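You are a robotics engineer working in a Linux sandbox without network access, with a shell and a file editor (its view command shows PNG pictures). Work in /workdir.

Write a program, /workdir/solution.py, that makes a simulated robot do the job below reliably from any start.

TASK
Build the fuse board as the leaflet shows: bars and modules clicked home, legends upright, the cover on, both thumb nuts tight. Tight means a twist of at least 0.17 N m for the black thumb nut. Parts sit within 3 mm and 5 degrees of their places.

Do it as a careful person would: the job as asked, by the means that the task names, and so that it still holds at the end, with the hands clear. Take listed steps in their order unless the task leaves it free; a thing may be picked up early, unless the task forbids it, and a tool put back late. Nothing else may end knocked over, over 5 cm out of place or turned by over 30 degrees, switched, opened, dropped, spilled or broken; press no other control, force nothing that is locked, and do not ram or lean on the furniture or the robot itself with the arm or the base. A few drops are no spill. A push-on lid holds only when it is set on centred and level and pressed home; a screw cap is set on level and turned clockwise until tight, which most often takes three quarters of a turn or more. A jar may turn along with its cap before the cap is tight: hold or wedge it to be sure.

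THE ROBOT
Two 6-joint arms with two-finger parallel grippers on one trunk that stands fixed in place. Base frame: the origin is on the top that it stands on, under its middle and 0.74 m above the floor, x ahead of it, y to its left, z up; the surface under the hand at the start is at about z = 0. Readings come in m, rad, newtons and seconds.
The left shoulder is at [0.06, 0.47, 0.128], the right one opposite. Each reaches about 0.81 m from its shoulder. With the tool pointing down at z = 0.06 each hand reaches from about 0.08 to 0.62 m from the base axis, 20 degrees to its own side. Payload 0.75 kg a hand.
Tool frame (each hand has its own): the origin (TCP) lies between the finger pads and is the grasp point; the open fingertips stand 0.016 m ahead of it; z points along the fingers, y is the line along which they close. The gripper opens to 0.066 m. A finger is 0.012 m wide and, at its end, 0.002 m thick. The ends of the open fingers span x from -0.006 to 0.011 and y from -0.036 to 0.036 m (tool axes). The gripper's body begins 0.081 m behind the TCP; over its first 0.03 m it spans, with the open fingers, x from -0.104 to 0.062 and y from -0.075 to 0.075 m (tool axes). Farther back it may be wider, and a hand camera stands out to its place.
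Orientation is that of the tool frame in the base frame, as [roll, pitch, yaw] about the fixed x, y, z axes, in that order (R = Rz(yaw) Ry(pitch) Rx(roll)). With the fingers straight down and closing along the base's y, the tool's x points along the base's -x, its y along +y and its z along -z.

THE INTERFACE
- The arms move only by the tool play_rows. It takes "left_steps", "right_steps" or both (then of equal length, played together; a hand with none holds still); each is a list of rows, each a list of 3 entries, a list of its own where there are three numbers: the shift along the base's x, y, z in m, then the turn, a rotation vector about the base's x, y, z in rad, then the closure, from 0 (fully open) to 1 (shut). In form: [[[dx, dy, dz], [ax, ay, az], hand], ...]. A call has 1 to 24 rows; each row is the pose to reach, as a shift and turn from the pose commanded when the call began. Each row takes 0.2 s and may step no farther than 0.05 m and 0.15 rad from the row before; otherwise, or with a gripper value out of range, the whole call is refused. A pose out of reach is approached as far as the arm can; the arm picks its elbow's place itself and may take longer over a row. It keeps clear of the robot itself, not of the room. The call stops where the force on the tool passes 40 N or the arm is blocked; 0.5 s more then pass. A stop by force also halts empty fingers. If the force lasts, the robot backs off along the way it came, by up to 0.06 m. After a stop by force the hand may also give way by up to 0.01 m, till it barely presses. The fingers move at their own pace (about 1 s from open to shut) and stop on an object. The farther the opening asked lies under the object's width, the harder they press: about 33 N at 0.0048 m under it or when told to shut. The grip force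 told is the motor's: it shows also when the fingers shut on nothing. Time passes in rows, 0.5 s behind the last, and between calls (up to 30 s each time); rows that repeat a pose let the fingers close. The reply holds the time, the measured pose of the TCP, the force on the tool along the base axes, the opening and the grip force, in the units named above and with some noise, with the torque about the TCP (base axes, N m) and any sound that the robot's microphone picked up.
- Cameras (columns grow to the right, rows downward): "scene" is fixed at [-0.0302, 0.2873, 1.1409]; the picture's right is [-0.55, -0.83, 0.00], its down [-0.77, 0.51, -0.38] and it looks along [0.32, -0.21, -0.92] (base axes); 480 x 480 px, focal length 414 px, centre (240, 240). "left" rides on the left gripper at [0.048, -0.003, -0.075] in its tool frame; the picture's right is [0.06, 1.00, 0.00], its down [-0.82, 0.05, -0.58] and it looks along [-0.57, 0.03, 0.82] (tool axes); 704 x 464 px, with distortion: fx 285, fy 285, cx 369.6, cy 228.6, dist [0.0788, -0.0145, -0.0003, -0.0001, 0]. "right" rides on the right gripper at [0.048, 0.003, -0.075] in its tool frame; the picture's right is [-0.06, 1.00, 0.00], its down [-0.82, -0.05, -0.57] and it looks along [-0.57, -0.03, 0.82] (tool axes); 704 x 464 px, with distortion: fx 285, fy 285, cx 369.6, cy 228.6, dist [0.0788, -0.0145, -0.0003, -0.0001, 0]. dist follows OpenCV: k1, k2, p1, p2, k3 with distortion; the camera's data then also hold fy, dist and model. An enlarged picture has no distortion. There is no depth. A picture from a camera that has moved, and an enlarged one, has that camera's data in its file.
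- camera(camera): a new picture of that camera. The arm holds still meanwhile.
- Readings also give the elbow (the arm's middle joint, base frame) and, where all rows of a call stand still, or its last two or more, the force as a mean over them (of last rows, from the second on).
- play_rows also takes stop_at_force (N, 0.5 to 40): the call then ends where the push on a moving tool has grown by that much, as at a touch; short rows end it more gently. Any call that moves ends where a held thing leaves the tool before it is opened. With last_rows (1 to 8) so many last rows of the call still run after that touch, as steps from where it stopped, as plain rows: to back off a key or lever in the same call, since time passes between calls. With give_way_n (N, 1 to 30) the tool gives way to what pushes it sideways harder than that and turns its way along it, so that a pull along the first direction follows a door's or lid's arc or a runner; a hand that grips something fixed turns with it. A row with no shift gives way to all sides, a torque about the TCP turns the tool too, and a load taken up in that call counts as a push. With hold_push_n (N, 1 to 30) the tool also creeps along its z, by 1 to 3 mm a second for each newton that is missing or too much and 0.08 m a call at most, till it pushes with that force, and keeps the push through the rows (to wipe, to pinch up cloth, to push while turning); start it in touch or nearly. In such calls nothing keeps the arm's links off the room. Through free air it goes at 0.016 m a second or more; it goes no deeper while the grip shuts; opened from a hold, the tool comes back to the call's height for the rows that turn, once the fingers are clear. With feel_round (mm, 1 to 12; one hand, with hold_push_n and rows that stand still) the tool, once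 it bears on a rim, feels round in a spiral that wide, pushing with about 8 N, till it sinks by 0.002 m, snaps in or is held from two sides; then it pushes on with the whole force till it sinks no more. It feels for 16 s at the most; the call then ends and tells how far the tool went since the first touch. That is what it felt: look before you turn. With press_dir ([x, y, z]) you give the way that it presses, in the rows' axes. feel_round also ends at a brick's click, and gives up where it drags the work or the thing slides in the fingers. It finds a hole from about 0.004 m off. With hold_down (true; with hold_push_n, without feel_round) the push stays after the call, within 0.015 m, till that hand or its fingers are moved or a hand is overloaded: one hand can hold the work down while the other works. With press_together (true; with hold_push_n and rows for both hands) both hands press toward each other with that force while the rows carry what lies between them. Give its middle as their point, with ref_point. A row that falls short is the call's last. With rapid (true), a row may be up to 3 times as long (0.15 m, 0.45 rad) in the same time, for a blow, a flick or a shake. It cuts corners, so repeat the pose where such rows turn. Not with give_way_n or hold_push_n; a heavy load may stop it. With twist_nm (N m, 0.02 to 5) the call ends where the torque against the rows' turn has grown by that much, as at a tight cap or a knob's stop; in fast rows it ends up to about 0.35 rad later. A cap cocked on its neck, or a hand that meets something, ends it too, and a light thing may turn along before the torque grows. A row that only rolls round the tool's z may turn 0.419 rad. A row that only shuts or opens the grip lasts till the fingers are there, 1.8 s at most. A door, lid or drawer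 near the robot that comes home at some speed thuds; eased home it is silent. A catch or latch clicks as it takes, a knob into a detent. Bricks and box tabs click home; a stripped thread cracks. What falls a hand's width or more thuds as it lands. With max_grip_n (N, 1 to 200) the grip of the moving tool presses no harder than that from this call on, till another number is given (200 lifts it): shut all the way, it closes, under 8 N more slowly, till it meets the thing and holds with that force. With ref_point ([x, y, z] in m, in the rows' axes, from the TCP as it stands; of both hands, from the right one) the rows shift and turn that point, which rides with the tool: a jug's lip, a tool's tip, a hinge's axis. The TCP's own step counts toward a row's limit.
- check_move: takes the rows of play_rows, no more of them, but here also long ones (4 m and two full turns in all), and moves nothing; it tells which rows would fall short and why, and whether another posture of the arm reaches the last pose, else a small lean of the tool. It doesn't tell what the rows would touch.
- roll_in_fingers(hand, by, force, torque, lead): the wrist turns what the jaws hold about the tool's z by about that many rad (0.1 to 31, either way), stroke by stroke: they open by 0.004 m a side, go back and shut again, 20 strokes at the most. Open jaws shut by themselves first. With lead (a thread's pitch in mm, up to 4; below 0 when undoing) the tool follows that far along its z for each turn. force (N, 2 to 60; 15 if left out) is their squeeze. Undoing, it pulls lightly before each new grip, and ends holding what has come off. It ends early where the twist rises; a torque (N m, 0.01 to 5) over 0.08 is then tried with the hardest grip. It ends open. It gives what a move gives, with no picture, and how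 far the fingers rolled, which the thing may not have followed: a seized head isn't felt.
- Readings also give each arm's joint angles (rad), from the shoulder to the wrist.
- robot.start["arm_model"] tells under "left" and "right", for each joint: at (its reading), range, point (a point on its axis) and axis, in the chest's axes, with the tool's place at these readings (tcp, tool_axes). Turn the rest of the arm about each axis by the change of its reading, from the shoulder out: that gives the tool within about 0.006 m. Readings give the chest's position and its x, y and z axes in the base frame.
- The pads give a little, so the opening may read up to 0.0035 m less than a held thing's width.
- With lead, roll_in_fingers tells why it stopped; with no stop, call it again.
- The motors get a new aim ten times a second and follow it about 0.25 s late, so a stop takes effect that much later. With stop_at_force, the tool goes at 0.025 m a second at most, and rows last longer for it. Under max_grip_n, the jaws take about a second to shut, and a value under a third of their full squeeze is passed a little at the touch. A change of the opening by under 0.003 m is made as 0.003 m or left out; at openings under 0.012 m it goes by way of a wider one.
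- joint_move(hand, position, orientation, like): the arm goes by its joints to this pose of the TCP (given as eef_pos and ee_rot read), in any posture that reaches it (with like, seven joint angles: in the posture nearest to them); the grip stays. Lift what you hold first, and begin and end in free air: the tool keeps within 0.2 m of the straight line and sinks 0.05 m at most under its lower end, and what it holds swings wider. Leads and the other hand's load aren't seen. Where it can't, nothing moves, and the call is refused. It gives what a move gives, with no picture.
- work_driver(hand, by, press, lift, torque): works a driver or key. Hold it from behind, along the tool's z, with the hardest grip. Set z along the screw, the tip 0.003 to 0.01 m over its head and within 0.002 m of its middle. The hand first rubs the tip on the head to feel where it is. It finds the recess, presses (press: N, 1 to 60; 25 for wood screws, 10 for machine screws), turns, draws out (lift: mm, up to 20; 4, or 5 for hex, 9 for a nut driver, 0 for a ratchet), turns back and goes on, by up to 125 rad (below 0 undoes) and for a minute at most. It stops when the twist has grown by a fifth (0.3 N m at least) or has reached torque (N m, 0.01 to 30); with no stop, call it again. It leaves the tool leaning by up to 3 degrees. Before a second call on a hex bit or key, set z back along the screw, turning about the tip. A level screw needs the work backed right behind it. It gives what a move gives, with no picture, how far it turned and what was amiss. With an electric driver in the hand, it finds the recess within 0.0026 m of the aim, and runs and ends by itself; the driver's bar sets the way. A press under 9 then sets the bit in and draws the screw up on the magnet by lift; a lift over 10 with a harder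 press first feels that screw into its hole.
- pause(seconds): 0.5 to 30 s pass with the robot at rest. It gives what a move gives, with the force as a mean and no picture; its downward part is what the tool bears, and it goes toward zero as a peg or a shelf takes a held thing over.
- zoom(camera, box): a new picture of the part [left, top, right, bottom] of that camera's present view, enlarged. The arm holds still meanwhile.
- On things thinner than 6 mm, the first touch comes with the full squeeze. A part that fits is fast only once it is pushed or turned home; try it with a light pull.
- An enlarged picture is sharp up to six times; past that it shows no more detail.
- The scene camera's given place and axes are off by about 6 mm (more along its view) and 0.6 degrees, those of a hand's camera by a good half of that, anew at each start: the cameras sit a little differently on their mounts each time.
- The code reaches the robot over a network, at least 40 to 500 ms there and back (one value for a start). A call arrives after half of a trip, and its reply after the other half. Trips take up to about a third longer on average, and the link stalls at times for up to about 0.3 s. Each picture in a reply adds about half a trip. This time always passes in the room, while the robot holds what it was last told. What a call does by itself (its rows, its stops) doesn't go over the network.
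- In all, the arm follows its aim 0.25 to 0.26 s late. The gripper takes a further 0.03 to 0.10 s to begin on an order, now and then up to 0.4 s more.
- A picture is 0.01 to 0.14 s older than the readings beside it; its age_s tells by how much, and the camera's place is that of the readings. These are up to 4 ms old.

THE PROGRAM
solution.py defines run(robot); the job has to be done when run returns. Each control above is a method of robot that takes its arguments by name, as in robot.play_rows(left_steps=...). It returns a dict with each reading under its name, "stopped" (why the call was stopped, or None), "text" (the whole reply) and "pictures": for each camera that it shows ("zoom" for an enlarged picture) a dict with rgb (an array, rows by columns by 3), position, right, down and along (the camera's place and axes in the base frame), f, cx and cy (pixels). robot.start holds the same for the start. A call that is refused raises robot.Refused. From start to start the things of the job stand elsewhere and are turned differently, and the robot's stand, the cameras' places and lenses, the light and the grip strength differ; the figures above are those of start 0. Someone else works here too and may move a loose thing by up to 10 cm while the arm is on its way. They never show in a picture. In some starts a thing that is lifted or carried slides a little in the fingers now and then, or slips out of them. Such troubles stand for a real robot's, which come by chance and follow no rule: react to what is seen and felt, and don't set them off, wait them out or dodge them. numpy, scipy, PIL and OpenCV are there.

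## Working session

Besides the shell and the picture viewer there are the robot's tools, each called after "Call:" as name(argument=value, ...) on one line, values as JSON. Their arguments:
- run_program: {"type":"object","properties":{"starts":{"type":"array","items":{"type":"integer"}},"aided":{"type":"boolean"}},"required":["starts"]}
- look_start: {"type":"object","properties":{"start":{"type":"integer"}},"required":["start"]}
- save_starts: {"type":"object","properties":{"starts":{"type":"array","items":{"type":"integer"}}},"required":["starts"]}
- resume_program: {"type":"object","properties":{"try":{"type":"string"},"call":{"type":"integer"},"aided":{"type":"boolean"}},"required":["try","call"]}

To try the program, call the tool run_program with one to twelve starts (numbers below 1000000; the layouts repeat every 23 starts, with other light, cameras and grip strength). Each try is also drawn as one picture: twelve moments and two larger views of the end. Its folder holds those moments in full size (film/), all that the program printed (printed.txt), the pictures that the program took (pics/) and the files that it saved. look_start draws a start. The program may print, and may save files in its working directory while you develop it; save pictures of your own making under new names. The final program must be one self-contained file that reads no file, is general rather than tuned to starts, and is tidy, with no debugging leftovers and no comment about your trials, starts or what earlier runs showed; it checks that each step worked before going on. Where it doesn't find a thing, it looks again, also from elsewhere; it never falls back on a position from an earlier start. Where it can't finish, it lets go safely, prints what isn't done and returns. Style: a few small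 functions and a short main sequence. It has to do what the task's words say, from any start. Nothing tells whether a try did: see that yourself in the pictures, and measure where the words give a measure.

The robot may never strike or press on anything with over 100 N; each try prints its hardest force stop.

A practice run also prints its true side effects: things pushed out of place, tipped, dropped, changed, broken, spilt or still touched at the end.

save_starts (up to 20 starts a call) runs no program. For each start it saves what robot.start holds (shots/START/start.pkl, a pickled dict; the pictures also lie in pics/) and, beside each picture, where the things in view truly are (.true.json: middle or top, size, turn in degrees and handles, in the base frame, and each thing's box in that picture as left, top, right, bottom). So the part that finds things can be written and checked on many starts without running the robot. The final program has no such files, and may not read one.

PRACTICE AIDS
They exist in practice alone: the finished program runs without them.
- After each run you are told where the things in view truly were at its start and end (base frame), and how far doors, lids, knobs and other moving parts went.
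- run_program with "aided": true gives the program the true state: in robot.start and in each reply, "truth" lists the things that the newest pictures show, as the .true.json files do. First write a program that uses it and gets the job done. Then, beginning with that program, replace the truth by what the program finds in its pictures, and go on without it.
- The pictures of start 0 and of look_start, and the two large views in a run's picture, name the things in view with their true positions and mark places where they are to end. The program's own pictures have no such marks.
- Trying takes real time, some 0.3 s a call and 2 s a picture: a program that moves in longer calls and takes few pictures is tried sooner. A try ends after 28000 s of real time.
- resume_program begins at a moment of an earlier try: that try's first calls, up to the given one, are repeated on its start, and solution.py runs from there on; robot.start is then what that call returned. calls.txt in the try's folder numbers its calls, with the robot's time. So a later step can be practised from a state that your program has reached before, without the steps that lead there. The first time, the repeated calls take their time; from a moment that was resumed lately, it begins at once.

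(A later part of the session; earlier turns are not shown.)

```bash
cd /workdir; cat src/f_bench.py src/g_find.py
```

```text
# ---------------------------------------------------------------- the bench, and ways through it

MAT_TOP, CRUISE = .009, .105


class Bench:
    """Both arms, the box and the parts that have been found."""

    def __init__(self, robot):
        self.arms, self.box, self.parts = [Arm(robot, "left"), Arm(robot, "right")], None, []
        self.lost_at = None

    def other(self, arm):
        return self.arms[arm is self.arms[0]]

    def floors(self):
        return [(MAT, self.box), (TABLE, self.box)]

    def assembly(self):
        return [(BOX, self.box)] + [(part.kind.shape, part.T) for part in self.parts if part.seated]

    def loose(self, but=None):
        return [part for part in self.parts if not part.seated and part not in (but, *(arm.held for arm in self.arms))]

    def obstacles(self, but=None):
        return self.assembly() + [(part.kind.shape, part.T) for part in self.loose(but)] + [(LEAFLET, self.box)]

    def things(self, but=None):
        """Shape and pose of all that is known to rest on the bench."""
        return [] if self.box is None else self.obstacles(but) + self.floors()


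def hand(T, opening):
    return [(fingers(round(opening / MM), .6), T), (PALM, T)]


def load(arm, T):
    return [(arm.held.kind.shape, T @ inv(arm.grip))] if arm.held else []


def limbs(arm, q):
    base = arm.frames(q, arm.error)[0] @ arm.shoulder
    return [(shape, base @ T) for shape, T in zip(ARM_LINKS, links(q))]


def body(arm, q):
    """Shape and pose of the hand, of what it holds and of the arm's links."""
    T = arm.tool(q)
    return hand(T, arm.opening) + load(arm, T) + limbs(arm, q)


def trunk(arm):
    return [(TRUNK, arm.frames(arm.q, arm.error)[0])]


def clearance(some, others, enough=.02):
    """The narrowest gap between two lists of things; wider gaps than enough are not measured."""
    for (a, A), (b, B) in itertools.product(some, others):
        T = inv(B) @ A
        middle, half = apply(T, a.middle), abs(T[:3, :3]) @ (a.high - a.low) / 2
        if (abs(middle - b.middle) < half + (b.high - b.low) / 2 + enough).all():
            for shape, points in ((b, apply(T, a.frame)), (a, apply(inv(T), b.frame))):
                points = points[(abs(points - shape.middle) < (shape.high - shape.low) / 2 + max(enough, 0)).all(1)]
                enough = shape.outside(points).min(initial=enough)
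    return enough


def lowest(things):
    return min(apply(T, shape.frame)[:, 2].min() for shape, T in things)


def between(arm, stops, shift, turn):
    """Joint readings from stop to stop, so close that the tool moves by about this shift or turn."""
    path = []
    for a, b in zip(stops, stops[1:]):
        poses = [arm.told(a + (b - a) * t) for t in np.linspace(0, 1, 9)]
        n = int(8 * max(max(apart(A, B) / [shift, turn]) for A, B in zip(poses, poses[1:]))) + 1
        path += [a + (b - a) * (k + 1) / n for k in range(n)]
    return path


def route(bench, arm, start, goal):
    """Stops of a free way from start to goal, grown from both ends: wide of everything, and high up except near the ends."""
    obstacles, rng = bench.things() + body(bench.other(arm), bench.other(arm).q), np.random.default_rng(0)

    def room(q):
        things = body(arm, q)
        return np.array([lowest(things[:-2]), min(clearance(things, obstacles), clearance(things[:-2], trunk(arm)))])

    def free(a, b, climb):
        for q in rng.permutation(between(arm, [a, b], .015, .08)):
            needs = [there + apart(T, arm.tool(q)) @ [1, .05] * np.array([climb, .08]) for T, there in ends]
            if (room(q) < np.min([*needs, [CRUISE, .016]], axis=0) - [.003, .0015]).any():
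                return False
        return True

    ends, trees = [(arm.tool(q), room(q)) for q in (start, goal)], ([[start]], [[goal]])
    if free(start, goal, .7):
        return [start, goal]
    for attempt in range(600):
        tree, climb, wild = trees[attempt % 2], .7 * (attempt < 400), min(attempt // 2, 10) / 10 * rng.random()
        way = tree[rng.integers(len(tree))][:3]
        step = wild * rng.normal([0, 0, .04, 0, 0, 0], [.08, .08, .04, .3, .3, .3])
        step[2] += (1 - wild) * max(0, CRUISE + .015 - room(way[-1])[0])
        q = arm.solve(moved(arm.tool(way[-1]), step))
        if q is not None and free(way[-1], q, climb):
            tree.append(way + [q])
            if free(trees[0][-1][-1], trees[1][-1][-1], climb):
                return trees[0][-1] + trees[1][-1][::-1]
    raise Setback(f"no free way for the {arm.side} arm")


def travel(bench, arm, goal):
    path = between(arm, route(bench, arm, arm.q, goal), .04, .12)
    arm.move(path + path[-1:])


def park(bench, arm):
    """Takes the arm out of the other's way."""
    goal = arm.joints(pose([.28, .92 * arm.shoulder[1, 3], .3], rot(Y * np.pi)))
    if abs(goal - arm.q).max() > .1:
        travel(bench, arm, goal)


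# ---------------------------------------------------------------- finding things

TOLERANCE = [.14, .04, .021] + np.linalg.norm(TINTS[:, 1:], axis=1, keepdims=True) * [0, .16, .13]
CELL = 4 * MM


class Part:
    def __init__(self, kind, T):
        self.kind, self.T, self.seated, self.sure = kind, T, False, False


def misfit(tints, shade):
    """How far each tint is from each paint, in any light between full and its shade."""
    d = abs(tints[:, None] - np.float32(shade[:, None, None] / 2 * X + TINTS))
    d[..., 0] = np.maximum(d[..., 0] - .3 - abs(shade[:, None]) / 2, 0)
    return ((d / np.float32(TOLERANCE)) ** 2).sum(-1)


class Sight:
    """A view at half size, as evidence: what each pixel looks like, and how well the known things explain it."""

    def __init__(self, view, things):
        self.view, self.free, self.pixel = view, view.free[:-1:2, ::2] > 0, view.T[2, 3] / view.f * 2
        self.size, self.free = np.array(self.free.shape[::-1]), self.free.ravel()
        uv = np.mgrid[:self.size[1], :self.size[0]][::-1].reshape(2, -1).T * 2 + .5
        image = cv2.resize(view.image[:2 * self.size[1]], self.size, interpolation=cv2.INTER_AREA)
        self.rays, tints = view.rays(uv), (np.log(image.reshape(-1, 3) - 6) @ TO_TINT).astype(np.float32)
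        ground = view.T[:3, 3] + self.rays * (view.T[2, 3] - .02) / np.maximum(-self.rays[:, 2:], .01)
        self.free &= (abs(ground[:, :2] - [.35, .03]) < [.33, .56]).all(1)
        self.far, self.paint, _ = cast(view.T[:3, 3], self.rays, things)
        tints -= self.white(tints)
        self.match = 1 / (1 + (misfit(tints, self.shade(tints)) / 5) ** 2)
        self.match[:, PAINT["unknown"]] = self.match[:, PAINT["mat"]:PAINT["wood"] + 1].max(1)
        self.add([])

    def add(self, things):
        far, paint, _ = cast(self.view.T[:3, 3], self.rays, things)
        self.paint, self.far = np.where(far < self.far, paint, self.paint), np.minimum(far, self.far)
        self.explained = self.match[np.arange(len(self.paint)), self.paint]

    def worth(self, shape, T):
        """The area that a thing at this pose would explain anew."""
        far, paint, _ = cast(self.view.T[:3, 3], self.rays, [(shape, T)])
        cells = np.flatnonzero(self.free & (far < self.far + 3 * MM))
        return (self.match[cells, paint[cells]] - self.explained[cells]).sum()

    def hints(self, kind, size):
        """How much each pixel hints at the middle of an unknown patch of the kind's colour; wide patches count for less."""
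        hint = (self.match[:, kind.key] - self.explained).clip(0) ** 2 * self.free
        middle, around = (self.blur(hint, k * size) for k in (1, 5))
        return middle ** 3 * self.pixel ** 2 / (around + .01)

    def blur(self, values, size):
        return cv2.blur(values.reshape(self.size[::-1]), (int(size / self.pixel) + 1,) * 2).ravel()

    def shade(self, tints):
        """How much darker than they should be the box, the mat and the table are around each pixel."""
        off = tints - TINTS[self.paint]
        weight = self.free * (self.paint < 3) / (1 + ((off / TOLERANCE[self.paint])[:, 1:] ** 2).sum(1) / 4) ** 2
        return self.blur(weight * off[:, 0], .04) / (self.blur(weight, .04) + .03)

    def white(self, tints):
        """The tint of white here: that which makes most of the view white, mat or wood, best where it should be."""
        some = np.random.default_rng(0).choice(len(tints), 500, p=(self.free + 1e-6) / (self.free + 1e-6).sum())
        tints, paint = tints[some], self.paint[some]
        guesses = np.vstack([(tints[:120, None] - TINTS[:3]).reshape(-1, 3), [4.8, .1, .03]]).astype(np.float32)
        guesses = guesses[(abs(guesses[:, 1:] - [.1, .03]) < [.3, .08]).all(1)]
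        d = (((tints - guesses[:, None])[:, :, None] - TINTS[:3]) ** 2 / (TOLERANCE[:3] + [.15, 0, 0]) ** 2).sum(-1)
        votes = (np.where(np.arange(3) == paint[:, None], 1, .5) / (1 + d / 2)).max(2).sum(1)
        return guesses[np.argsort(-votes)[:5]].mean(0)


def likeness(sights, kind, poses, count):
    """For each pose: the area that a part there would explain anew, and the share of it that has the right colour."""
    shape = kind.shape
    P, normals, paint, area = surface(shape, count)
    sums, classes = np.zeros((4, len(poses), 2)), np.c_[np.ones(len(P)), paint == kind.key].astype(np.float32)
    for sight in sights:
        view = sight.view
        T = (inv(view.T) @ poses).astype(np.float32)
        uv = view.pixels(T[:, :3, :3] @ shape.middle + T[:, :3, 3])
        margin = view.f * shape.radius / np.maximum(T[:, 2, 3:], .01)
        near = np.flatnonzero((abs(uv - sight.size) < sight.size + margin).all(1))
        C = (T[near, :3, :3] @ P.T.astype(np.float32) + T[near, :3, 3:]).transpose(0, 2, 1)
        u, v = np.clip(view.pixels(C) / 2 + .25, 0, sight.size - 1).astype(int).transpose(2, 0, 1)
        cells, far = v * sight.size[0] + u, np.linalg.norm(C, axis=2)
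        eyes = -np.einsum("nij,ni->nj", T[near, :3, :3], T[near, :3, 3])
        facing = np.maximum(eyes @ normals.T - (P * normals).sum(1), 0) / far
        shown = facing * (sight.free[cells] & (sight.far[cells] > far - 3 * MM))
        sums[:, near] += np.array([shown * sight.match[cells, paint], shown * sight.explained[cells], shown,
                                   shown / (facing.sum(1, keepdims=True) + 1e-9)]) @ classes
    match, explained, seen, views = sums
    right = match / (seen + 1e-6)
    return (match - explained)[:, 0] * area / (views[:, 0] + .7) * right[:, 1], right.min(1)


def height_map(things):
    """The height of the highest thing over each cell of the bench, with its walls drawn in by a cell."""
    xy, eye = np.mgrid[0:.7:CELL, -.7:.7:CELL].transpose(1, 2, 0), np.array([.35, 0, 60])
    rays = np.c_[xy.reshape(-1, 2), np.zeros(xy[..., 0].size)] - eye
    rays /= np.linalg.norm(rays, axis=1, keepdims=True)
    heights = (eye[2] + cast(eye, rays, things)[0] * rays[:, 2]).clip(0).reshape(xy.shape[:2])
    return cv2.erode(heights, np.ones((2, 2)))


def grounded(poses, shape, heights):
    """The poses, raised or lowered till the shape rests on the height map."""
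    P = (poses[:, :3, :3] @ surface(shape, 200)[0].T + poses[:, :3, 3:]).transpose(1, 0, 2)
    i, j = (np.clip((P[k] + .7 * k) / CELL + .5, 0, heights.shape[k] - 1).astype(int) for k in (0, 1))
    poses[:, 2, 3] += (heights[i, j] - P[2]).max(1)
    return poses


def guesses(sights, kind, rests, heights, rng, count=8000):
    """Resting poses that lay the kind's telling colour on patches of that colour which nothing explains."""
    P, _, paint, _ = surface(kind.shape, 1000)
    P = P[paint == kind.key]
    hints = np.cumsum(np.concatenate([sight.hints(kind, 2 * np.median(P.std(0))) for sight in sights]))
    pixels = np.searchsorted(hints, rng.uniform(0, hints[-1], count))
    rays = np.vstack([s.rays for s in sights])[pixels]
    eyes = np.repeat([s.view.T[:3, 3] for s in sights], [len(s.rays) for s in sights], axis=0)[pixels]
    poses = np.tile(np.eye(4), (count, 1, 1))
    poses[:, :3, :3] = Rotation.from_rotvec(rng.uniform(0, 2 * np.pi, (count, 1)) * Z).as_matrix() @ rng.choice(rests, count)
    marks = P.mean(0) + (rng.choice(P, count) - P.mean(0)) * rng.random((count, 1))
    marks = np.einsum("nij,nj->ni", poses[:, :3, :3], marks)
    z = MAT_TOP + marks[:, 2] - (poses[:, 2, :3] @ kind.shape.frame[::5].T).min(1)
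    poses[:, :3, 3] = eyes + rays * ((z - eyes[:, 2]) / rays[:, 2].clip(max=-.2))[:, None] - marks
    return grounded(poses, kind.shape, heights)


def distinct(poses, scores, shape, most):
    """Indices of the best poses that differ from each other."""
    middles, scores, kept = poses[:, :3, :3] @ shape.middle + poses[:, :3, 3], scores.copy(), []
    while len(kept) < most and scores.max() > 0:
        k = scores.argmax()
        far = np.linalg.norm(middles - middles[k], axis=1) / shape.radius
        alike = abs((poses[:, :3, :3] * poses[k, :3, :3]).sum(1)).min(1) > .9
        scores *= np.where(far > 1, 1, np.where(alike & (far < .3), 0, .82))
        kept.append(k)
    return kept


def candidates(sights, kind, rests, heights, rng):
    """Likely poses of a kind, by colour alone: many guesses, the best of them bettered step by step."""
    shape, poses = kind.shape, guesses(sights, kind, rests, heights, rng)
    scores = likeness(sights, kind, poses, 200)[0]
    for most, size in ((120, 1), (90, .8), (60, .6), (40, .4), (30, .3), (24, .2)):
        kept = distinct(poses, scores, shape, most)
        if not kept:
            return []
        poses = np.repeat(poses[kept], 1200 // most, axis=0)
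        steps = rng.normal(0, size, (len(poses), 6)) * np.r_[[shape.radius / 7] * 3, .2, .2, .2]
        steps[(rng.random(len(poses)) < .7) | (shape.radius > .1), 3:5] = 0
        steps[::1200 // most] = 0
        middles = poses[:, :3, :3] @ shape.middle + poses[:, :3, 3]
        poses[:, :3, :3] = Rotation.from_rotvec(steps[:, 3:]).as_matrix() @ poses[:, :3, :3]
        poses[:, :3, 3] = middles + steps[:, :3] - poses[:, :3, :3] @ shape.middle
        scores = likeness(sights, kind, grounded(poses, shape, heights), 300)[0] * usual(kind, poses)
    return list(poses[distinct(poses, scores, shape, 8 + 4 * len(kind.seats))])


def usual(kind, poses):
    """Less than 1 for poses that lean, or that the kind does not like to rest in."""
    up = poses[..., 2, :3]
    return (1 - .4 * np.arccos(abs(up).max(-1).clip(0, 1))) * np.where((up @ np.array(kind.rests)[:, 2].T).max(-1) > .7, 1, .7)


def variants(kind):
    """Moves that leave a part looking much the same: half turns within its bounds, and slides along it."""
    shape, axes = kind.shape, (0 * Z, Y, X, Z)[:4 if kind.folds == 1 else 2]
    turns = [pose(shape.middle, rot(axis * np.pi)) @ pose(-shape.middle) for axis in axes]
    return turns + [pose(way * .1 * X * (shape.high - shape.low)) for way in (-1, 1)]


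def fit_part(views, shape, T, others, cov):
    """The pose of one thing by its edges, and the share of them that is matched."""
    middle = pose(apply(T, shape.middle))
    found, _, share = fit(views, [(shape, T)], others, middle, cov)
    return found @ inv(middle) @ T, share


def best_sights(sights, shape, T, most=3):
    """The sights that show the thing largest."""
    P = apply(T, shape.frame[::7])
    size = np.array([v.sees(v.project(P)).mean() ** 2 * v.f / np.linalg.norm(v.T[:3, 3] - P.mean(0))
                     for v in (sight.view for sight in sights)])
    return [sights[k] for k in np.argsort(-size)[:most] if size[k] > 0]


def confirm(sights, kind, T, others):
    """Fits a guessed pose by its edges, and takes the variant of it that looks best; gives the share matched too."""
    sights, shape = best_sights(sights, kind.shape, T), kind.shape
    for _ in range(2):
        T, share = fit_part([sight.view for sight in sights], shape, T, others, spread(2 + shape.radius / MM / 30, 6))
        poses = np.array([T @ move for move in variants(kind)])
        best = np.argmax([sum(sight.worth(shape, P) for sight in sights) for P in poses] * usual(kind, poses)) if share > .2 else 0
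        T = poses[best]
        if best == 0:
            break
    return T, share


def levelled(shape, T):
    """The pose, made level if it nearly is."""
    up = np.round(T[2, :3])
    tilt = np.cross(T[:3, :3] @ up, Z)
    if np.linalg.norm(up) > 1 or np.linalg.norm(tilt) > 4 * DEG:
        return T
    return moved(T @ pose(shape.middle), np.r_[0, 0, 0, tilt]) @ pose(-shape.middle)


def choose(sights, pool, things, wanted):
    """Takes from a pool of (kind, pose) those that hold up, the most deserving first."""
    queue = [[np.inf, kind, T, None] for kind, T in pool]
    while queue:
        entry = queue.pop(np.argmax([entry[0] for entry in queue]))
        merit, kind, T, share = entry
        gain, right = np.ravel(likeness(sights, kind, T[None], 2000))
        if kind not in wanted or right < .5 or gain < .05 * np.sort(kind.shape.high - kind.shape.low)[1:].prod():
            continue
        now = gain * usual(kind, T) * (share or .6) ** 2
        if now < .9 * merit:
            queue.append([now, kind, T, share])
        elif share is None:
            T, share = confirm(sights, kind, T, things)
            FOUND(kind.name, T, share, gain, right)
            queue += [[np.inf, kind, T, share]] * int(share > .22)
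        else:
            FOUND("=> " + kind.name, T, share, gain, right)
            wanted.remove(kind)
            things.append((kind.shape, T))
            for sight in sights:
                sight.add(things[-1:])
            yield Part(kind, levelled(kind.shape, T) if kind is not BOX_KIND else T)


def discover(views, things, wanted):
    """Looks in the views for these kinds (one entry a part), beside the known things. Gives the parts found."""
    sights, found, rng = [Sight(view, things) for view in views], [], np.random.default_rng(len(things))
    things, wanted = list(things), list(wanted)
    for turn, colours in enumerate(("white", "red yellow purple blue green orange", "shell grey black", None, None)):
        kinds = [kind for kind in dict.fromkeys(wanted) if not colours or kind.key in map(PAINT.get, colours.split())]
        heights, pool = height_map(things) if kinds else None, []
        for kind in kinds:
            rests = kind.rests + (ON_X + ON_Y + UPSIDE_DOWN) * int(turn == 4 and kind.shape.radius < .08)
            pool += [(kind, T) for T in candidates(sights, kind, rests, heights, rng)]
        found += choose(sights, pool, things, wanted)
    return found
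```

```bash
cd /workdir; cat src/h_look.py src/i_plan.py
```

```text
# ---------------------------------------------------------------- looking

SIGHT_LINE = rot(-Y * 13 * DEG)


def snap(arm, points=None):
    """An enlarged picture of the points, or of all the space before the fingers; its pose is in the tool frame."""
    size = np.array(arm.eye.free.shape[::-1])
    uv = np.array([[150, 0], [590, 0]]) if points is None else arm.eye.pixels(apply(inv(arm.tool() @ arm.mount), points))
    low, high = uv.min(0).clip(0, size), uv.max(0).clip(0, size)
    half = size / 2 * np.clip(max((high - low + 40) / size), .3, .75)
    middle = np.clip((low + high) / 2, half, size - half)
    view = View(arm.robot.zoom(camera=arm.side, box=np.r_[middle - half, middle + half].astype(int).tolist())["pictures"]["zoom"])
    view.T = arm.mount
    return view


def place_view(bench, arm, view):
    """Gives the view its pose on the bench, and masks the robot in it."""
    other, view.T = bench.other(arm), arm.tool() @ arm.mount
    robot = [(fingers(round(arm.opening / MM), 1.2), arm.tool()), *hand(other.tool(), other.opening),
             *limbs(other, other.q), *trunk(arm)]
    view.hide(apply(inv(view.T) @ T, corners) for shape, T in robot for corners in shape.corners)
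    return view


def calibrate(bench, arm, view):
    """Corrects the view's pose, and the arm's errors, by the box and what is seated in it; gives the share matched."""
    doubt, built, T = arm.expect(), bench.assembly(), arm.tool()
    others = bench.things()[len(built):] + [thing for a in bench.arms for thing in load(a, a.tool())]
    if outline(place_view(bench, arm, view), built, others)[5].sum() < 800:
        return 0
    found, doubt, share = fit([view], built, others, T, doubt)
    LOG("cal", arm.side, share, gap(found, T) / U)
    if share > .3:
        arm.learn(T @ inv(found) @ T, doubt)
        view.T = arm.tool() @ arm.mount
    return share


def look(bench, arm, points=None):
    view = snap(arm, points)
    calibrate(bench, arm, view)
    return view


def find_camera(arm, view):
    """Puts the camera where the open fingertips in its picture say that it sits on the hand."""
    T, doubt, share = fit([view], [(FINGERTIPS, np.eye(4))], [], np.eye(4), arm.mount_doubt, rounds=4)
    LOG("mount", share, T[:3, 3] / MM)
    if share > .25:
        arm.mount, arm.mount_doubt = inv(T) @ arm.mount, doubt + spread(.2, .01)


def viewpoint(bench, arm, point, distance, slant=(0, 0), rolls=range(-180, 180, 20)):
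    """Joint readings at which the camera sees the point from this far, slanted from above as near as it can be."""
    found, toward = [], (arm.shoulder[:3, 3] - point) * [1, 1, 0]
    for lean, roll in itertools.product((0, .15, .3, .5, .8), rolls):
        back = np.r_[slant, 1] + lean * toward / np.linalg.norm(toward)
        back /= np.linalg.norm(back)
        R = rot(np.cross(Z, back) / np.sinc(np.arccos(back[2]) / np.pi)) @ rot(Z * roll * DEG) @ rot(Y * np.pi) @ SIGHT_LINE.T
        q = arm.solve(pose(point + distance * back - R @ arm.mount[:3, 3], R))
        if q is not None:
            found.append((6 * lean + abs(q - arm.q).max(), q))
    for _, q in sorted(found, key=lambda f: f[0]):
        things = body(arm, q)
        if min(clearance(things, bench.things()), clearance(things[:-2], trunk(arm))) > .019:
            return q
    raise Setback(f"the {arm.side} arm finds no place to look from")


def look_from(bench, arm, *where):
    travel(bench, arm, viewpoint(bench, arm, *where))
    return snap(arm)


def align(bench, arm, point):
    """Seeks the box about this point, and calibrates the arm and its camera against it. Tells whether that held up."""
    arm.forget()
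    view, side = look_from(bench, arm, point, .38, (0, 0), (-15, 0, 15)), np.sign(arm.shoulder[1, 3])
    find_camera(arm, view)
    boxes = [part.T for part in discover([place_view(bench, arm, view)], [], [BOX_KIND, COVER_KIND]) if part.kind is BOX_KIND]
    if not boxes:
        return False
    if bench.box is None:
        bench.box = pose([*boxes[0][:2, 3], MAT_TOP], rot(Z * np.arctan2(*boxes[0][1::-1, 0])))
    arm.learn(bench.box @ inv(boxes[0]) @ arm.tool(), spread(2, .5))
    calibrate(bench, arm, view)
    for slant, roll in (((-.3, .3 * side), -90), ((.1, .3 * side), -150), ((-.4, 0), 30)):
        view = look_from(bench, arm, bench.box[:3, 3], .24, slant, side * roll + np.array([-20, 0, 20]))
        find_camera(arm, view)
        if calibrate(bench, arm, view) < .38:
            return False
        SHOW("align", view, bench)
    return True


def find_box(bench):
    """Calibrates both arms against the box, and centres the bench's frame on the robot."""
    for arm in bench.arms:
        park(bench, bench.other(arm))
        for x, y in ((.32, .03), (.3, -.06), (.3, .12), (.25, 0), (.38, 0)):
            if arm is bench.arms[0]:
                bench.box = None
            if align(bench, arm, np.array([x, y, 0])):
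                break
        else:
            raise Setback("the box is not found")
        if arm is bench.arms[0]:
            arm.error[16], height = 0, arm.error[16]
            bench.box = inv(arm.frames(arm.q, arm.error)[0]) @ bench.box
            arm.error[14:18] = 0, 0, height, 0


def search(bench, views):
    """Adds the missing parts that these views show."""
    missing = [kind for kind in KINDS for _ in range(len(kind.seats) - sum(part.kind is kind for part in bench.parts))]
    found = discover(views, bench.things(), missing)
    bench.parts += found
    SHOW("search", views, bench)
    return found


def survey(bench, slant=(0, 0)):
    """Looks over the whole bench for the missing parts."""
    views = []
    for arm in bench.arms[::-1]:
        park(bench, bench.other(arm))
        for x, y in ((.47, .1), (.32, .12), (.17, .14), (.17, .33), (.32, .38), (.47, .38)):
            views.append(look_from(bench, arm, np.array([x, y * np.sign(arm.shoulder[1, 3]), .02]), .36, slant, (-15, 0, 15)))
            calibrate(bench, arm, views[-1])
    search(bench, views)


def nearest_arm(bench, point):
    arm = bench.arms[int(point[1] < 0)]
    park(bench, bench.other(arm))
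    return arm


def search_about(bench, point):
    """Looks from three sides for the missing parts near a point."""
    arm, views = nearest_arm(bench, point), []
    for slant in ((-.3, 0), (.1, .3), (.1, -.3)):
        views.append(look_from(bench, arm, point, .3, slant))
        calibrate(bench, arm, views[-1])
    for part in search(bench, views):
        part.sure = True


def locate(bench, kind):
    """The leftmost loose part of this kind; one that is missing is sought where it was last, then all over."""
    if bench.lost_at is not None:
        point, bench.lost_at = bench.lost_at, None
        search_about(bench, point)
    for slant in ((-.15, .15), (.1, -.2), None):
        parts = [part for part in bench.loose() if part.kind is kind]
        if parts:
            return max(parts, key=lambda part: part.T[1, 3])
        if slant:
            survey(bench, slant)
    raise Setback(f"no {kind.name} is to be seen")


def lose(bench, part):
    bench.parts.remove(part)
    bench.lost_at = apply(part.T, part.kind.shape.middle) * [1, 1, 0] + .02 * Z


def see_part(bench, arm, part):
    """Measures a part that lies before the hand."""
    shape, others = part.kind.shape, bench.things(part)
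    view = look(bench, arm, apply(part.T, shape.middle) + block(-1, 1, -1, 1, 0, 0) * (shape.radius + .01))
    sights = [Sight(view, others)]
    T, share = confirm(sights, part.kind, part.T, others)
    right = likeness(sights, part.kind, T[None], 2000)[1][0]
    SHOW("part", view, [(shape, T)], others, part.kind.name, share, right, gap(part.T, T) / U)
    if share < .22 or right < .4:
        lose(bench, part)
        raise Setback(f"the {part.kind.name} is not where it was")
    part.T = T if any(part is a.held for a in bench.arms) else levelled(shape, T)


def see_load(bench, arm):
    """Measures where the hand is, and how its part lies in it."""
    part, view = arm.held, look(bench, arm)
    for size in (1, 4):
        cov = spread([1.5 * size, .4, 1.5 * size], [1, 2.5 * size, 1], arm.tool())
        part.T, share = fit_part([view], part.kind.shape, arm.tool() @ inv(arm.grip), bench.things(), cov)
        SHOW("load", view, [(part.kind.shape, part.T), *bench.assembly()], bench.things()[len(bench.assembly()):], part.kind.name, share, gap(inv(arm.grip), inv(arm.tool()) @ part.T) / U)
        if share > .33:
            arm.grip = inv(part.T) @ arm.tool()
            return
    raise Setback(f"the {part.kind.name} is not seen in the hand")


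# ---------------------------------------------------------------- planning

PAD = np.array([4, 0, 10]) * MM
Pick = namedtuple("Pick", "arm grasp opening")
Move = namedtuple("Move", "pick goal seats handover", defaults=[None])


class Grasp:
    """A way to hold a part: the tool's pose G in the part's frame, the width between the pads, and how poor it is."""

    def __init__(self, G, width, cost=0):
        self.G, self.width, self.cost = G, width, cost


@lru_cache(None)
def grasps(kind):
    found, pad = [], PAD * [kind is not NUT_KIND, 1, 1]
    for axis, width, points in kind.pinches:
        for point, angle, y in itertools.product(np.array(points) * MM, range(0, 360, 10), (axis, -axis)):
            z = rot(axis * angle * DEG) @ (X if axis[2] else Z)
            R = np.array([np.cross(y, z), y, z]).T
            G = pose(point - R @ pad, R)
            if clearance(hand(G, (width + 4) * MM), [(kind.shape, np.eye(4))], MM) > .5 * MM:
                found.append(Grasp(G, width * MM, 15 * np.linalg.norm(point - np.array(points[0]) * MM)))
    return found


def lean(T):
    """The angle by which the tool points away from straight down."""
    return np.arccos(np.clip(-T[2, 2], -1, 1))


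def strain(arm, T):
    """How near to its limits the arm is at this tool pose."""
    q = arm.solve(T, .08)
    return np.inf if q is None else .3 * (((2 * q - LOWEST - HIGHEST) / (HIGHEST - LOWEST)) ** 4).sum()


def passable(arm, poses, opening, things, margin):
    """Whether the arm can take these tool poses with its fingers this far from the things."""
    for T in poses:
        q = arm.solve(T, .08)
        if (q is None or clearance(hand(T, opening)[:1], things, margin) < margin
                or clearance([(PALM, T), *limbs(arm, q)], things, MM) < 0 or clearance([(PALM, T)], trunk(arm)) < .012):
            return False
    return True


def hovers(T, opening):
    """The high and the low pose from which the hand looks before it goes to T."""
    low = T @ pose(-.028 * Z)
    up = Z - .6 * T[:3, 2] * [1, 1, 0]
    return shifted(low, up * max(.02, CRUISE - lowest(hand(low, opening)))), low


def over(bench, kind, target, height):
    """The part's pose at this height on its way to the target; a module comes at a slant, to lie close to the last."""
    return shifted(target, height * Z + kind.on_rail * bench.box[:3, 0] * (.07 * height - MM))


def release_opening(width):
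    return max(.014, width + .005)


class Planner:
    """Seeks moves for one part, toward its seat, on the bench as it is now."""

    def __init__(self, bench, part, seat):
        self.bench, self.part, self.kind, self.shape, self.seat = bench, part, part.kind, part.kind.shape, seat
        self.obstacles, self.floors, self.things = bench.obstacles(part), bench.floors(), bench.things(part)
        self.targets, self.insertion, self.spots = map(lru_cache(None), (self.targets, self.insertion, self.spots))

    def opening(self, arm, grasp, T):
        """How wide the hand opens to take the part at pose T by this grasp, or None if it cannot."""
        tool = shifted(T, -Z * clearance([(self.shape, T)], self.floors, 0)) @ grasp.G
        if not passable(arm, [tool], grasp.width + .01, self.floors, .7 * MM):
            return None
        for more, margin in ((.018, .003), (.012, .002), (.007, .001)):
            opening = min(.066, max(.015, grasp.width + more))
            high, low = hovers(tool, opening)
            way = [tool, tool @ pose(-.012 * Z), low, moved(low, gap(low, high) / 3), high, shifted(tool, .015 * Z), shifted(tool, .04 * Z)]
            if passable(arm, way, opening, self.obstacles, margin):
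                return opening

    def picks(self, T, later=lambda arm, grasp: 0, serves=lambda arm, grasp: True):
        """The ways that serve to take the part from pose T, best first, counting what each costs later on."""
        options = [(arm, grasp) for grasp in grasps(self.kind) if lean(T @ grasp.G) < 50 * DEG
                   for arm in self.bench.arms if later(arm, grasp) < np.inf]
        costs = [grasp.cost + lean(T @ grasp.G) + strain(arm, T @ grasp.G) + later(arm, grasp) for arm, grasp in options]
        for k in np.argsort(costs)[:np.isfinite(costs).sum()]:
            opening = serves(*options[k]) and self.opening(*options[k], T)
            if opening:
                yield Pick(*options[k], opening)

    def targets(self, arm, grasp):
        """The part's right poses at the seat, each with its cost to the arm at this grasp, best first."""
        poses = [self.seat @ pose(R=rot(Z * 2 * np.pi * k / self.kind.folds)) for k in range(self.kind.folds)]
        steep = lean(grasp.G) < (1 if self.kind is NUT_KIND else 31) * DEG
        return sorted(((1.5 * lean(grasp.G) + strain(arm, T @ grasp.G) if steep else np.inf, T) for T in poses), key=first)

    def clear_way(self, arm, grasp, target, margin):
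        """Whether the hand has room to bring the part to the target and to let go there."""
        way = [over(self.bench, self.kind, target, height) @ grasp.G for height in (0, .01, .03, CRUISE - target[2, 3])]
        return all(passable(arm, way, opening, self.things, margin) for opening in (grasp.width - .003, release_opening(grasp.width)))

    def insertion(self, arm, grasp):
        """The move's end if the arm can seat the part by this grasp: a list of one pose, else of none."""
        return next(([T] for cost, T in self.targets(arm, grasp) if cost < np.inf and self.clear_way(arm, grasp, T, MM)), [])

    def seat_is_free(self):
        return any(self.insertion(arm, grasp) for grasp in grasps(self.kind) for arm in self.bench.arms)

    def directly(self, T):
        """The move that takes the part from pose T straight to its seat, or None."""
        for pick in self.picks(T, lambda arm, grasp: self.targets(arm, grasp)[0][0], self.insertion):
            return Move(pick, self.insertion(pick.arm, pick.grasp)[0], True)

    def meeting(self, give, take):
        """A pose in the air at which the part can pass from one hand to the other, or None."""
        a, b = give.grasp.G[:3, 2], take.grasp.G[:3, 2]
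        across, down, way = normalised(a - b), normalised(a + b), -Y * np.sign(give.arm.shoulder[1, 3])
        R = np.array([way, -Z, np.cross(way, -Z)]).T @ np.array([across, down, np.cross(across, down)])
        middle = (give.grasp.G[:3, 3] + take.grasp.G[:3, 3]) / 2
        poses = [pose([x, y, .15], rot(Z * yaw) @ rot(Y * tip) @ R) @ pose(-middle)
                 for x, y, yaw, tip in itertools.product((.25, .31), (-.03, .03), (0, -.4, .4), (0, -.3, .3))]
        for T in sorted(poses, key=lambda T: sum(strain(pick.arm, T @ pick.grasp.G) for pick in (give, take))):
            if all(passable(pick.arm, [T @ pick.grasp.G @ pose(-back * Z) for back in (0, .07)], pick.opening, self.things, .015)
                   for pick in (give, take)):
                return T

    def by_hands(self, T):
        """The move that takes the part from pose T and passes it to the hand that seats it, or None."""
        pairs = []
        for give in itertools.islice(self.picks(T, lambda arm, grasp: -grasp.cost), 40):
            arm = self.bench.other(give.arm)
            for grasp in grasps(self.kind):
                if abs(give.grasp.G[:3, 2] @ grasp.G[:3, 2]) < .6 and self.insertion(arm, grasp):
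                    take = Pick(arm, grasp, min(.066, grasp.width + .016))
                    room = clearance(hand(give.grasp.G, give.opening), hand(grasp.G, take.opening), .014)
                    cost = grasp.cost + self.targets(arm, grasp)[0][0] + lean(T @ give.grasp.G) / 2 - 60 * room
                    pairs += [(cost, give, take)] * int(room > .006)
        for _, give, take in sorted(pairs, key=first)[:40]:
            place = self.meeting(give, take)
            if place is not None:
                return Move(give, self.insertion(take.arm, take.grasp)[0], True, (take, place))

    def spots(self):
        """Level points of the bench with room for the part: the roomiest, and those on its way, first."""
        heights, found = height_map(self.things + trunk(self.bench.arms[0])), []
        room = sum(cv2.distanceTransform(np.uint8(abs(heights - level) < 2 * MM), cv2.DIST_L2, 5) for level in (0, MAT_TOP))
        spots, room = np.c_[np.mgrid[0:.7:CELL, -.7:.7:CELL].reshape(2, -1).T, heights.ravel()], room.ravel() * CELL
        merit = room.clip(0, max(.05, self.shape.radius)) - .08 * np.linalg.norm(spots - (self.part.T + self.seat)[:3, 3] / 2, axis=1)
        merit[(room < min(self.shape.radius, .025)) | (abs(spots[:, :2] - [.31, .03]) > [.19, .45]).any(1)] = -np.inf
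        while len(found) < 8 and merit.max() > -np.inf:
            found.append(spots[merit.argmax()])
            merit[np.linalg.norm(spots - found[-1], axis=1) < .06] = -np.inf
        return found

    def resting_places(self, arm, grasp, rests):
        """Poses on the bench, in one of these rests, at which the arm can leave the part that it holds by this grasp."""
        options, rests = [], [R for R in rests if lean(pose(R=R) @ grasp.G) < 62 * DEG]
        for R, spot in itertools.product(rests, self.spots()):
            foot = pose(-R @ self.shape.middle * [1, 1, 0] - (self.shape.frame @ R[2]).min() * Z, R)
            poses = [pose(spot, rot(Z * yaw * DEG)) @ foot for yaw in range(0, 360, 30)]
            options += enumerate(sorted(poses, key=lambda T: strain(arm, T @ grasp.G)))
        for _, T in sorted(options, key=first):
            tool = T @ grasp.G
            way = [tool, shifted(tool, .03 * Z), shifted(tool, CRUISE * Z), tool @ pose(-.03 * Z)]
            if (passable(arm, way, min(.066, grasp.width + .012), self.things, .002)
                    and clearance([(self.shape, T)], self.floors) > -MM and clearance([(self.shape, T)], self.obstacles) > .008):
                yield T

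    def by_the_bench(self, T, rests, onward):
        """The move that takes the part from pose T and leaves it in one of these rests, where onward finds a next move."""
        def later(arm, grasp):
            least = min(lean(pose(R=R) @ grasp.G) for R in rests)
            return 1.2 * least if least < 62 * DEG else np.inf

        moves = (Move(pick, place, False) for pick in itertools.islice(self.picks(T, later), 5)
                 for place in itertools.islice(self.resting_places(pick.arm, pick.grasp, rests), 20))
        return next((move for move in itertools.islice(moves, 30) if onward(move.goal)), None)

    def soon(self, T):
        return self.directly(T) or self.by_the_bench(T, UPRIGHT, self.directly) or self.by_hands(T)

    def next_move(self):
        """The first move on the shortest way from where the part lies to its seat, or None."""
        return self.soon(self.part.T) or self.by_the_bench(self.part.T, self.kind.rests[::-1], self.soon)

    def pushes(self, way):
        """Arms and tool poses from which the shut fingertips can shove the part by this shift."""
        part = [(self.shape, self.part.T)]
        start = apply(self.part.T, self.shape.middle) * [1, 1, 0] + Z * (lowest(part) + .004)
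        poses = [pose(start, rot(tilt) @ rot(Z * yaw * DEG) @ rot(Y * np.pi)) @ pose([-.004, 0, -.015]) for yaw in range(0, 360, 30)
                 for tilt in [0 * Z] + [rot(Z * a * DEG) @ X * size for a in range(0, 360, 45) for size in (.3, .6)]]
        for cost, arm, T in sorted(((lean(T) + strain(arm, T), arm, T) for arm in self.bench.arms for T in poses), key=first):
            behind = (shifted(T, -normalised(way) * back) for back in np.arange(.008, self.shape.radius + .03, .003) if cost < np.inf)
            T = next((T for T in behind if clearance(hand(T, 0), part, .002) >= .002), None)
            if T is not None and passable(arm, [T, shifted(T, way / 2), shifted(T, way), *hovers(T, 0)], 0, self.things, MM):
                yield arm, T

    def next_shove(self):
        """The arm, its pose and the shift by which a part that cannot be taken is shoved to where it can, or None."""
        options = []
        for heading, length in itertools.product(range(0, 360, 20), (.02, .04)):
            way = rot(Z * heading * DEG) @ X * length
            halfway, after = ([(self.shape, shifted(self.part.T, way * share + .003 * Z))] for share in (.5, 1))
            if clearance(halfway + after, self.things, 0) >= 0:
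                room = clearance(after, self.obstacles, .04) - .2 * np.linalg.norm(after[0][1][:2, 3] - [.3, .03])
                options.append((-room - any(self.picks(shifted(self.part.T, way))), way))
        return next(((arm, T, way) for _, way in sorted(options, key=first) for arm, T in self.pushes(way)), None)
```

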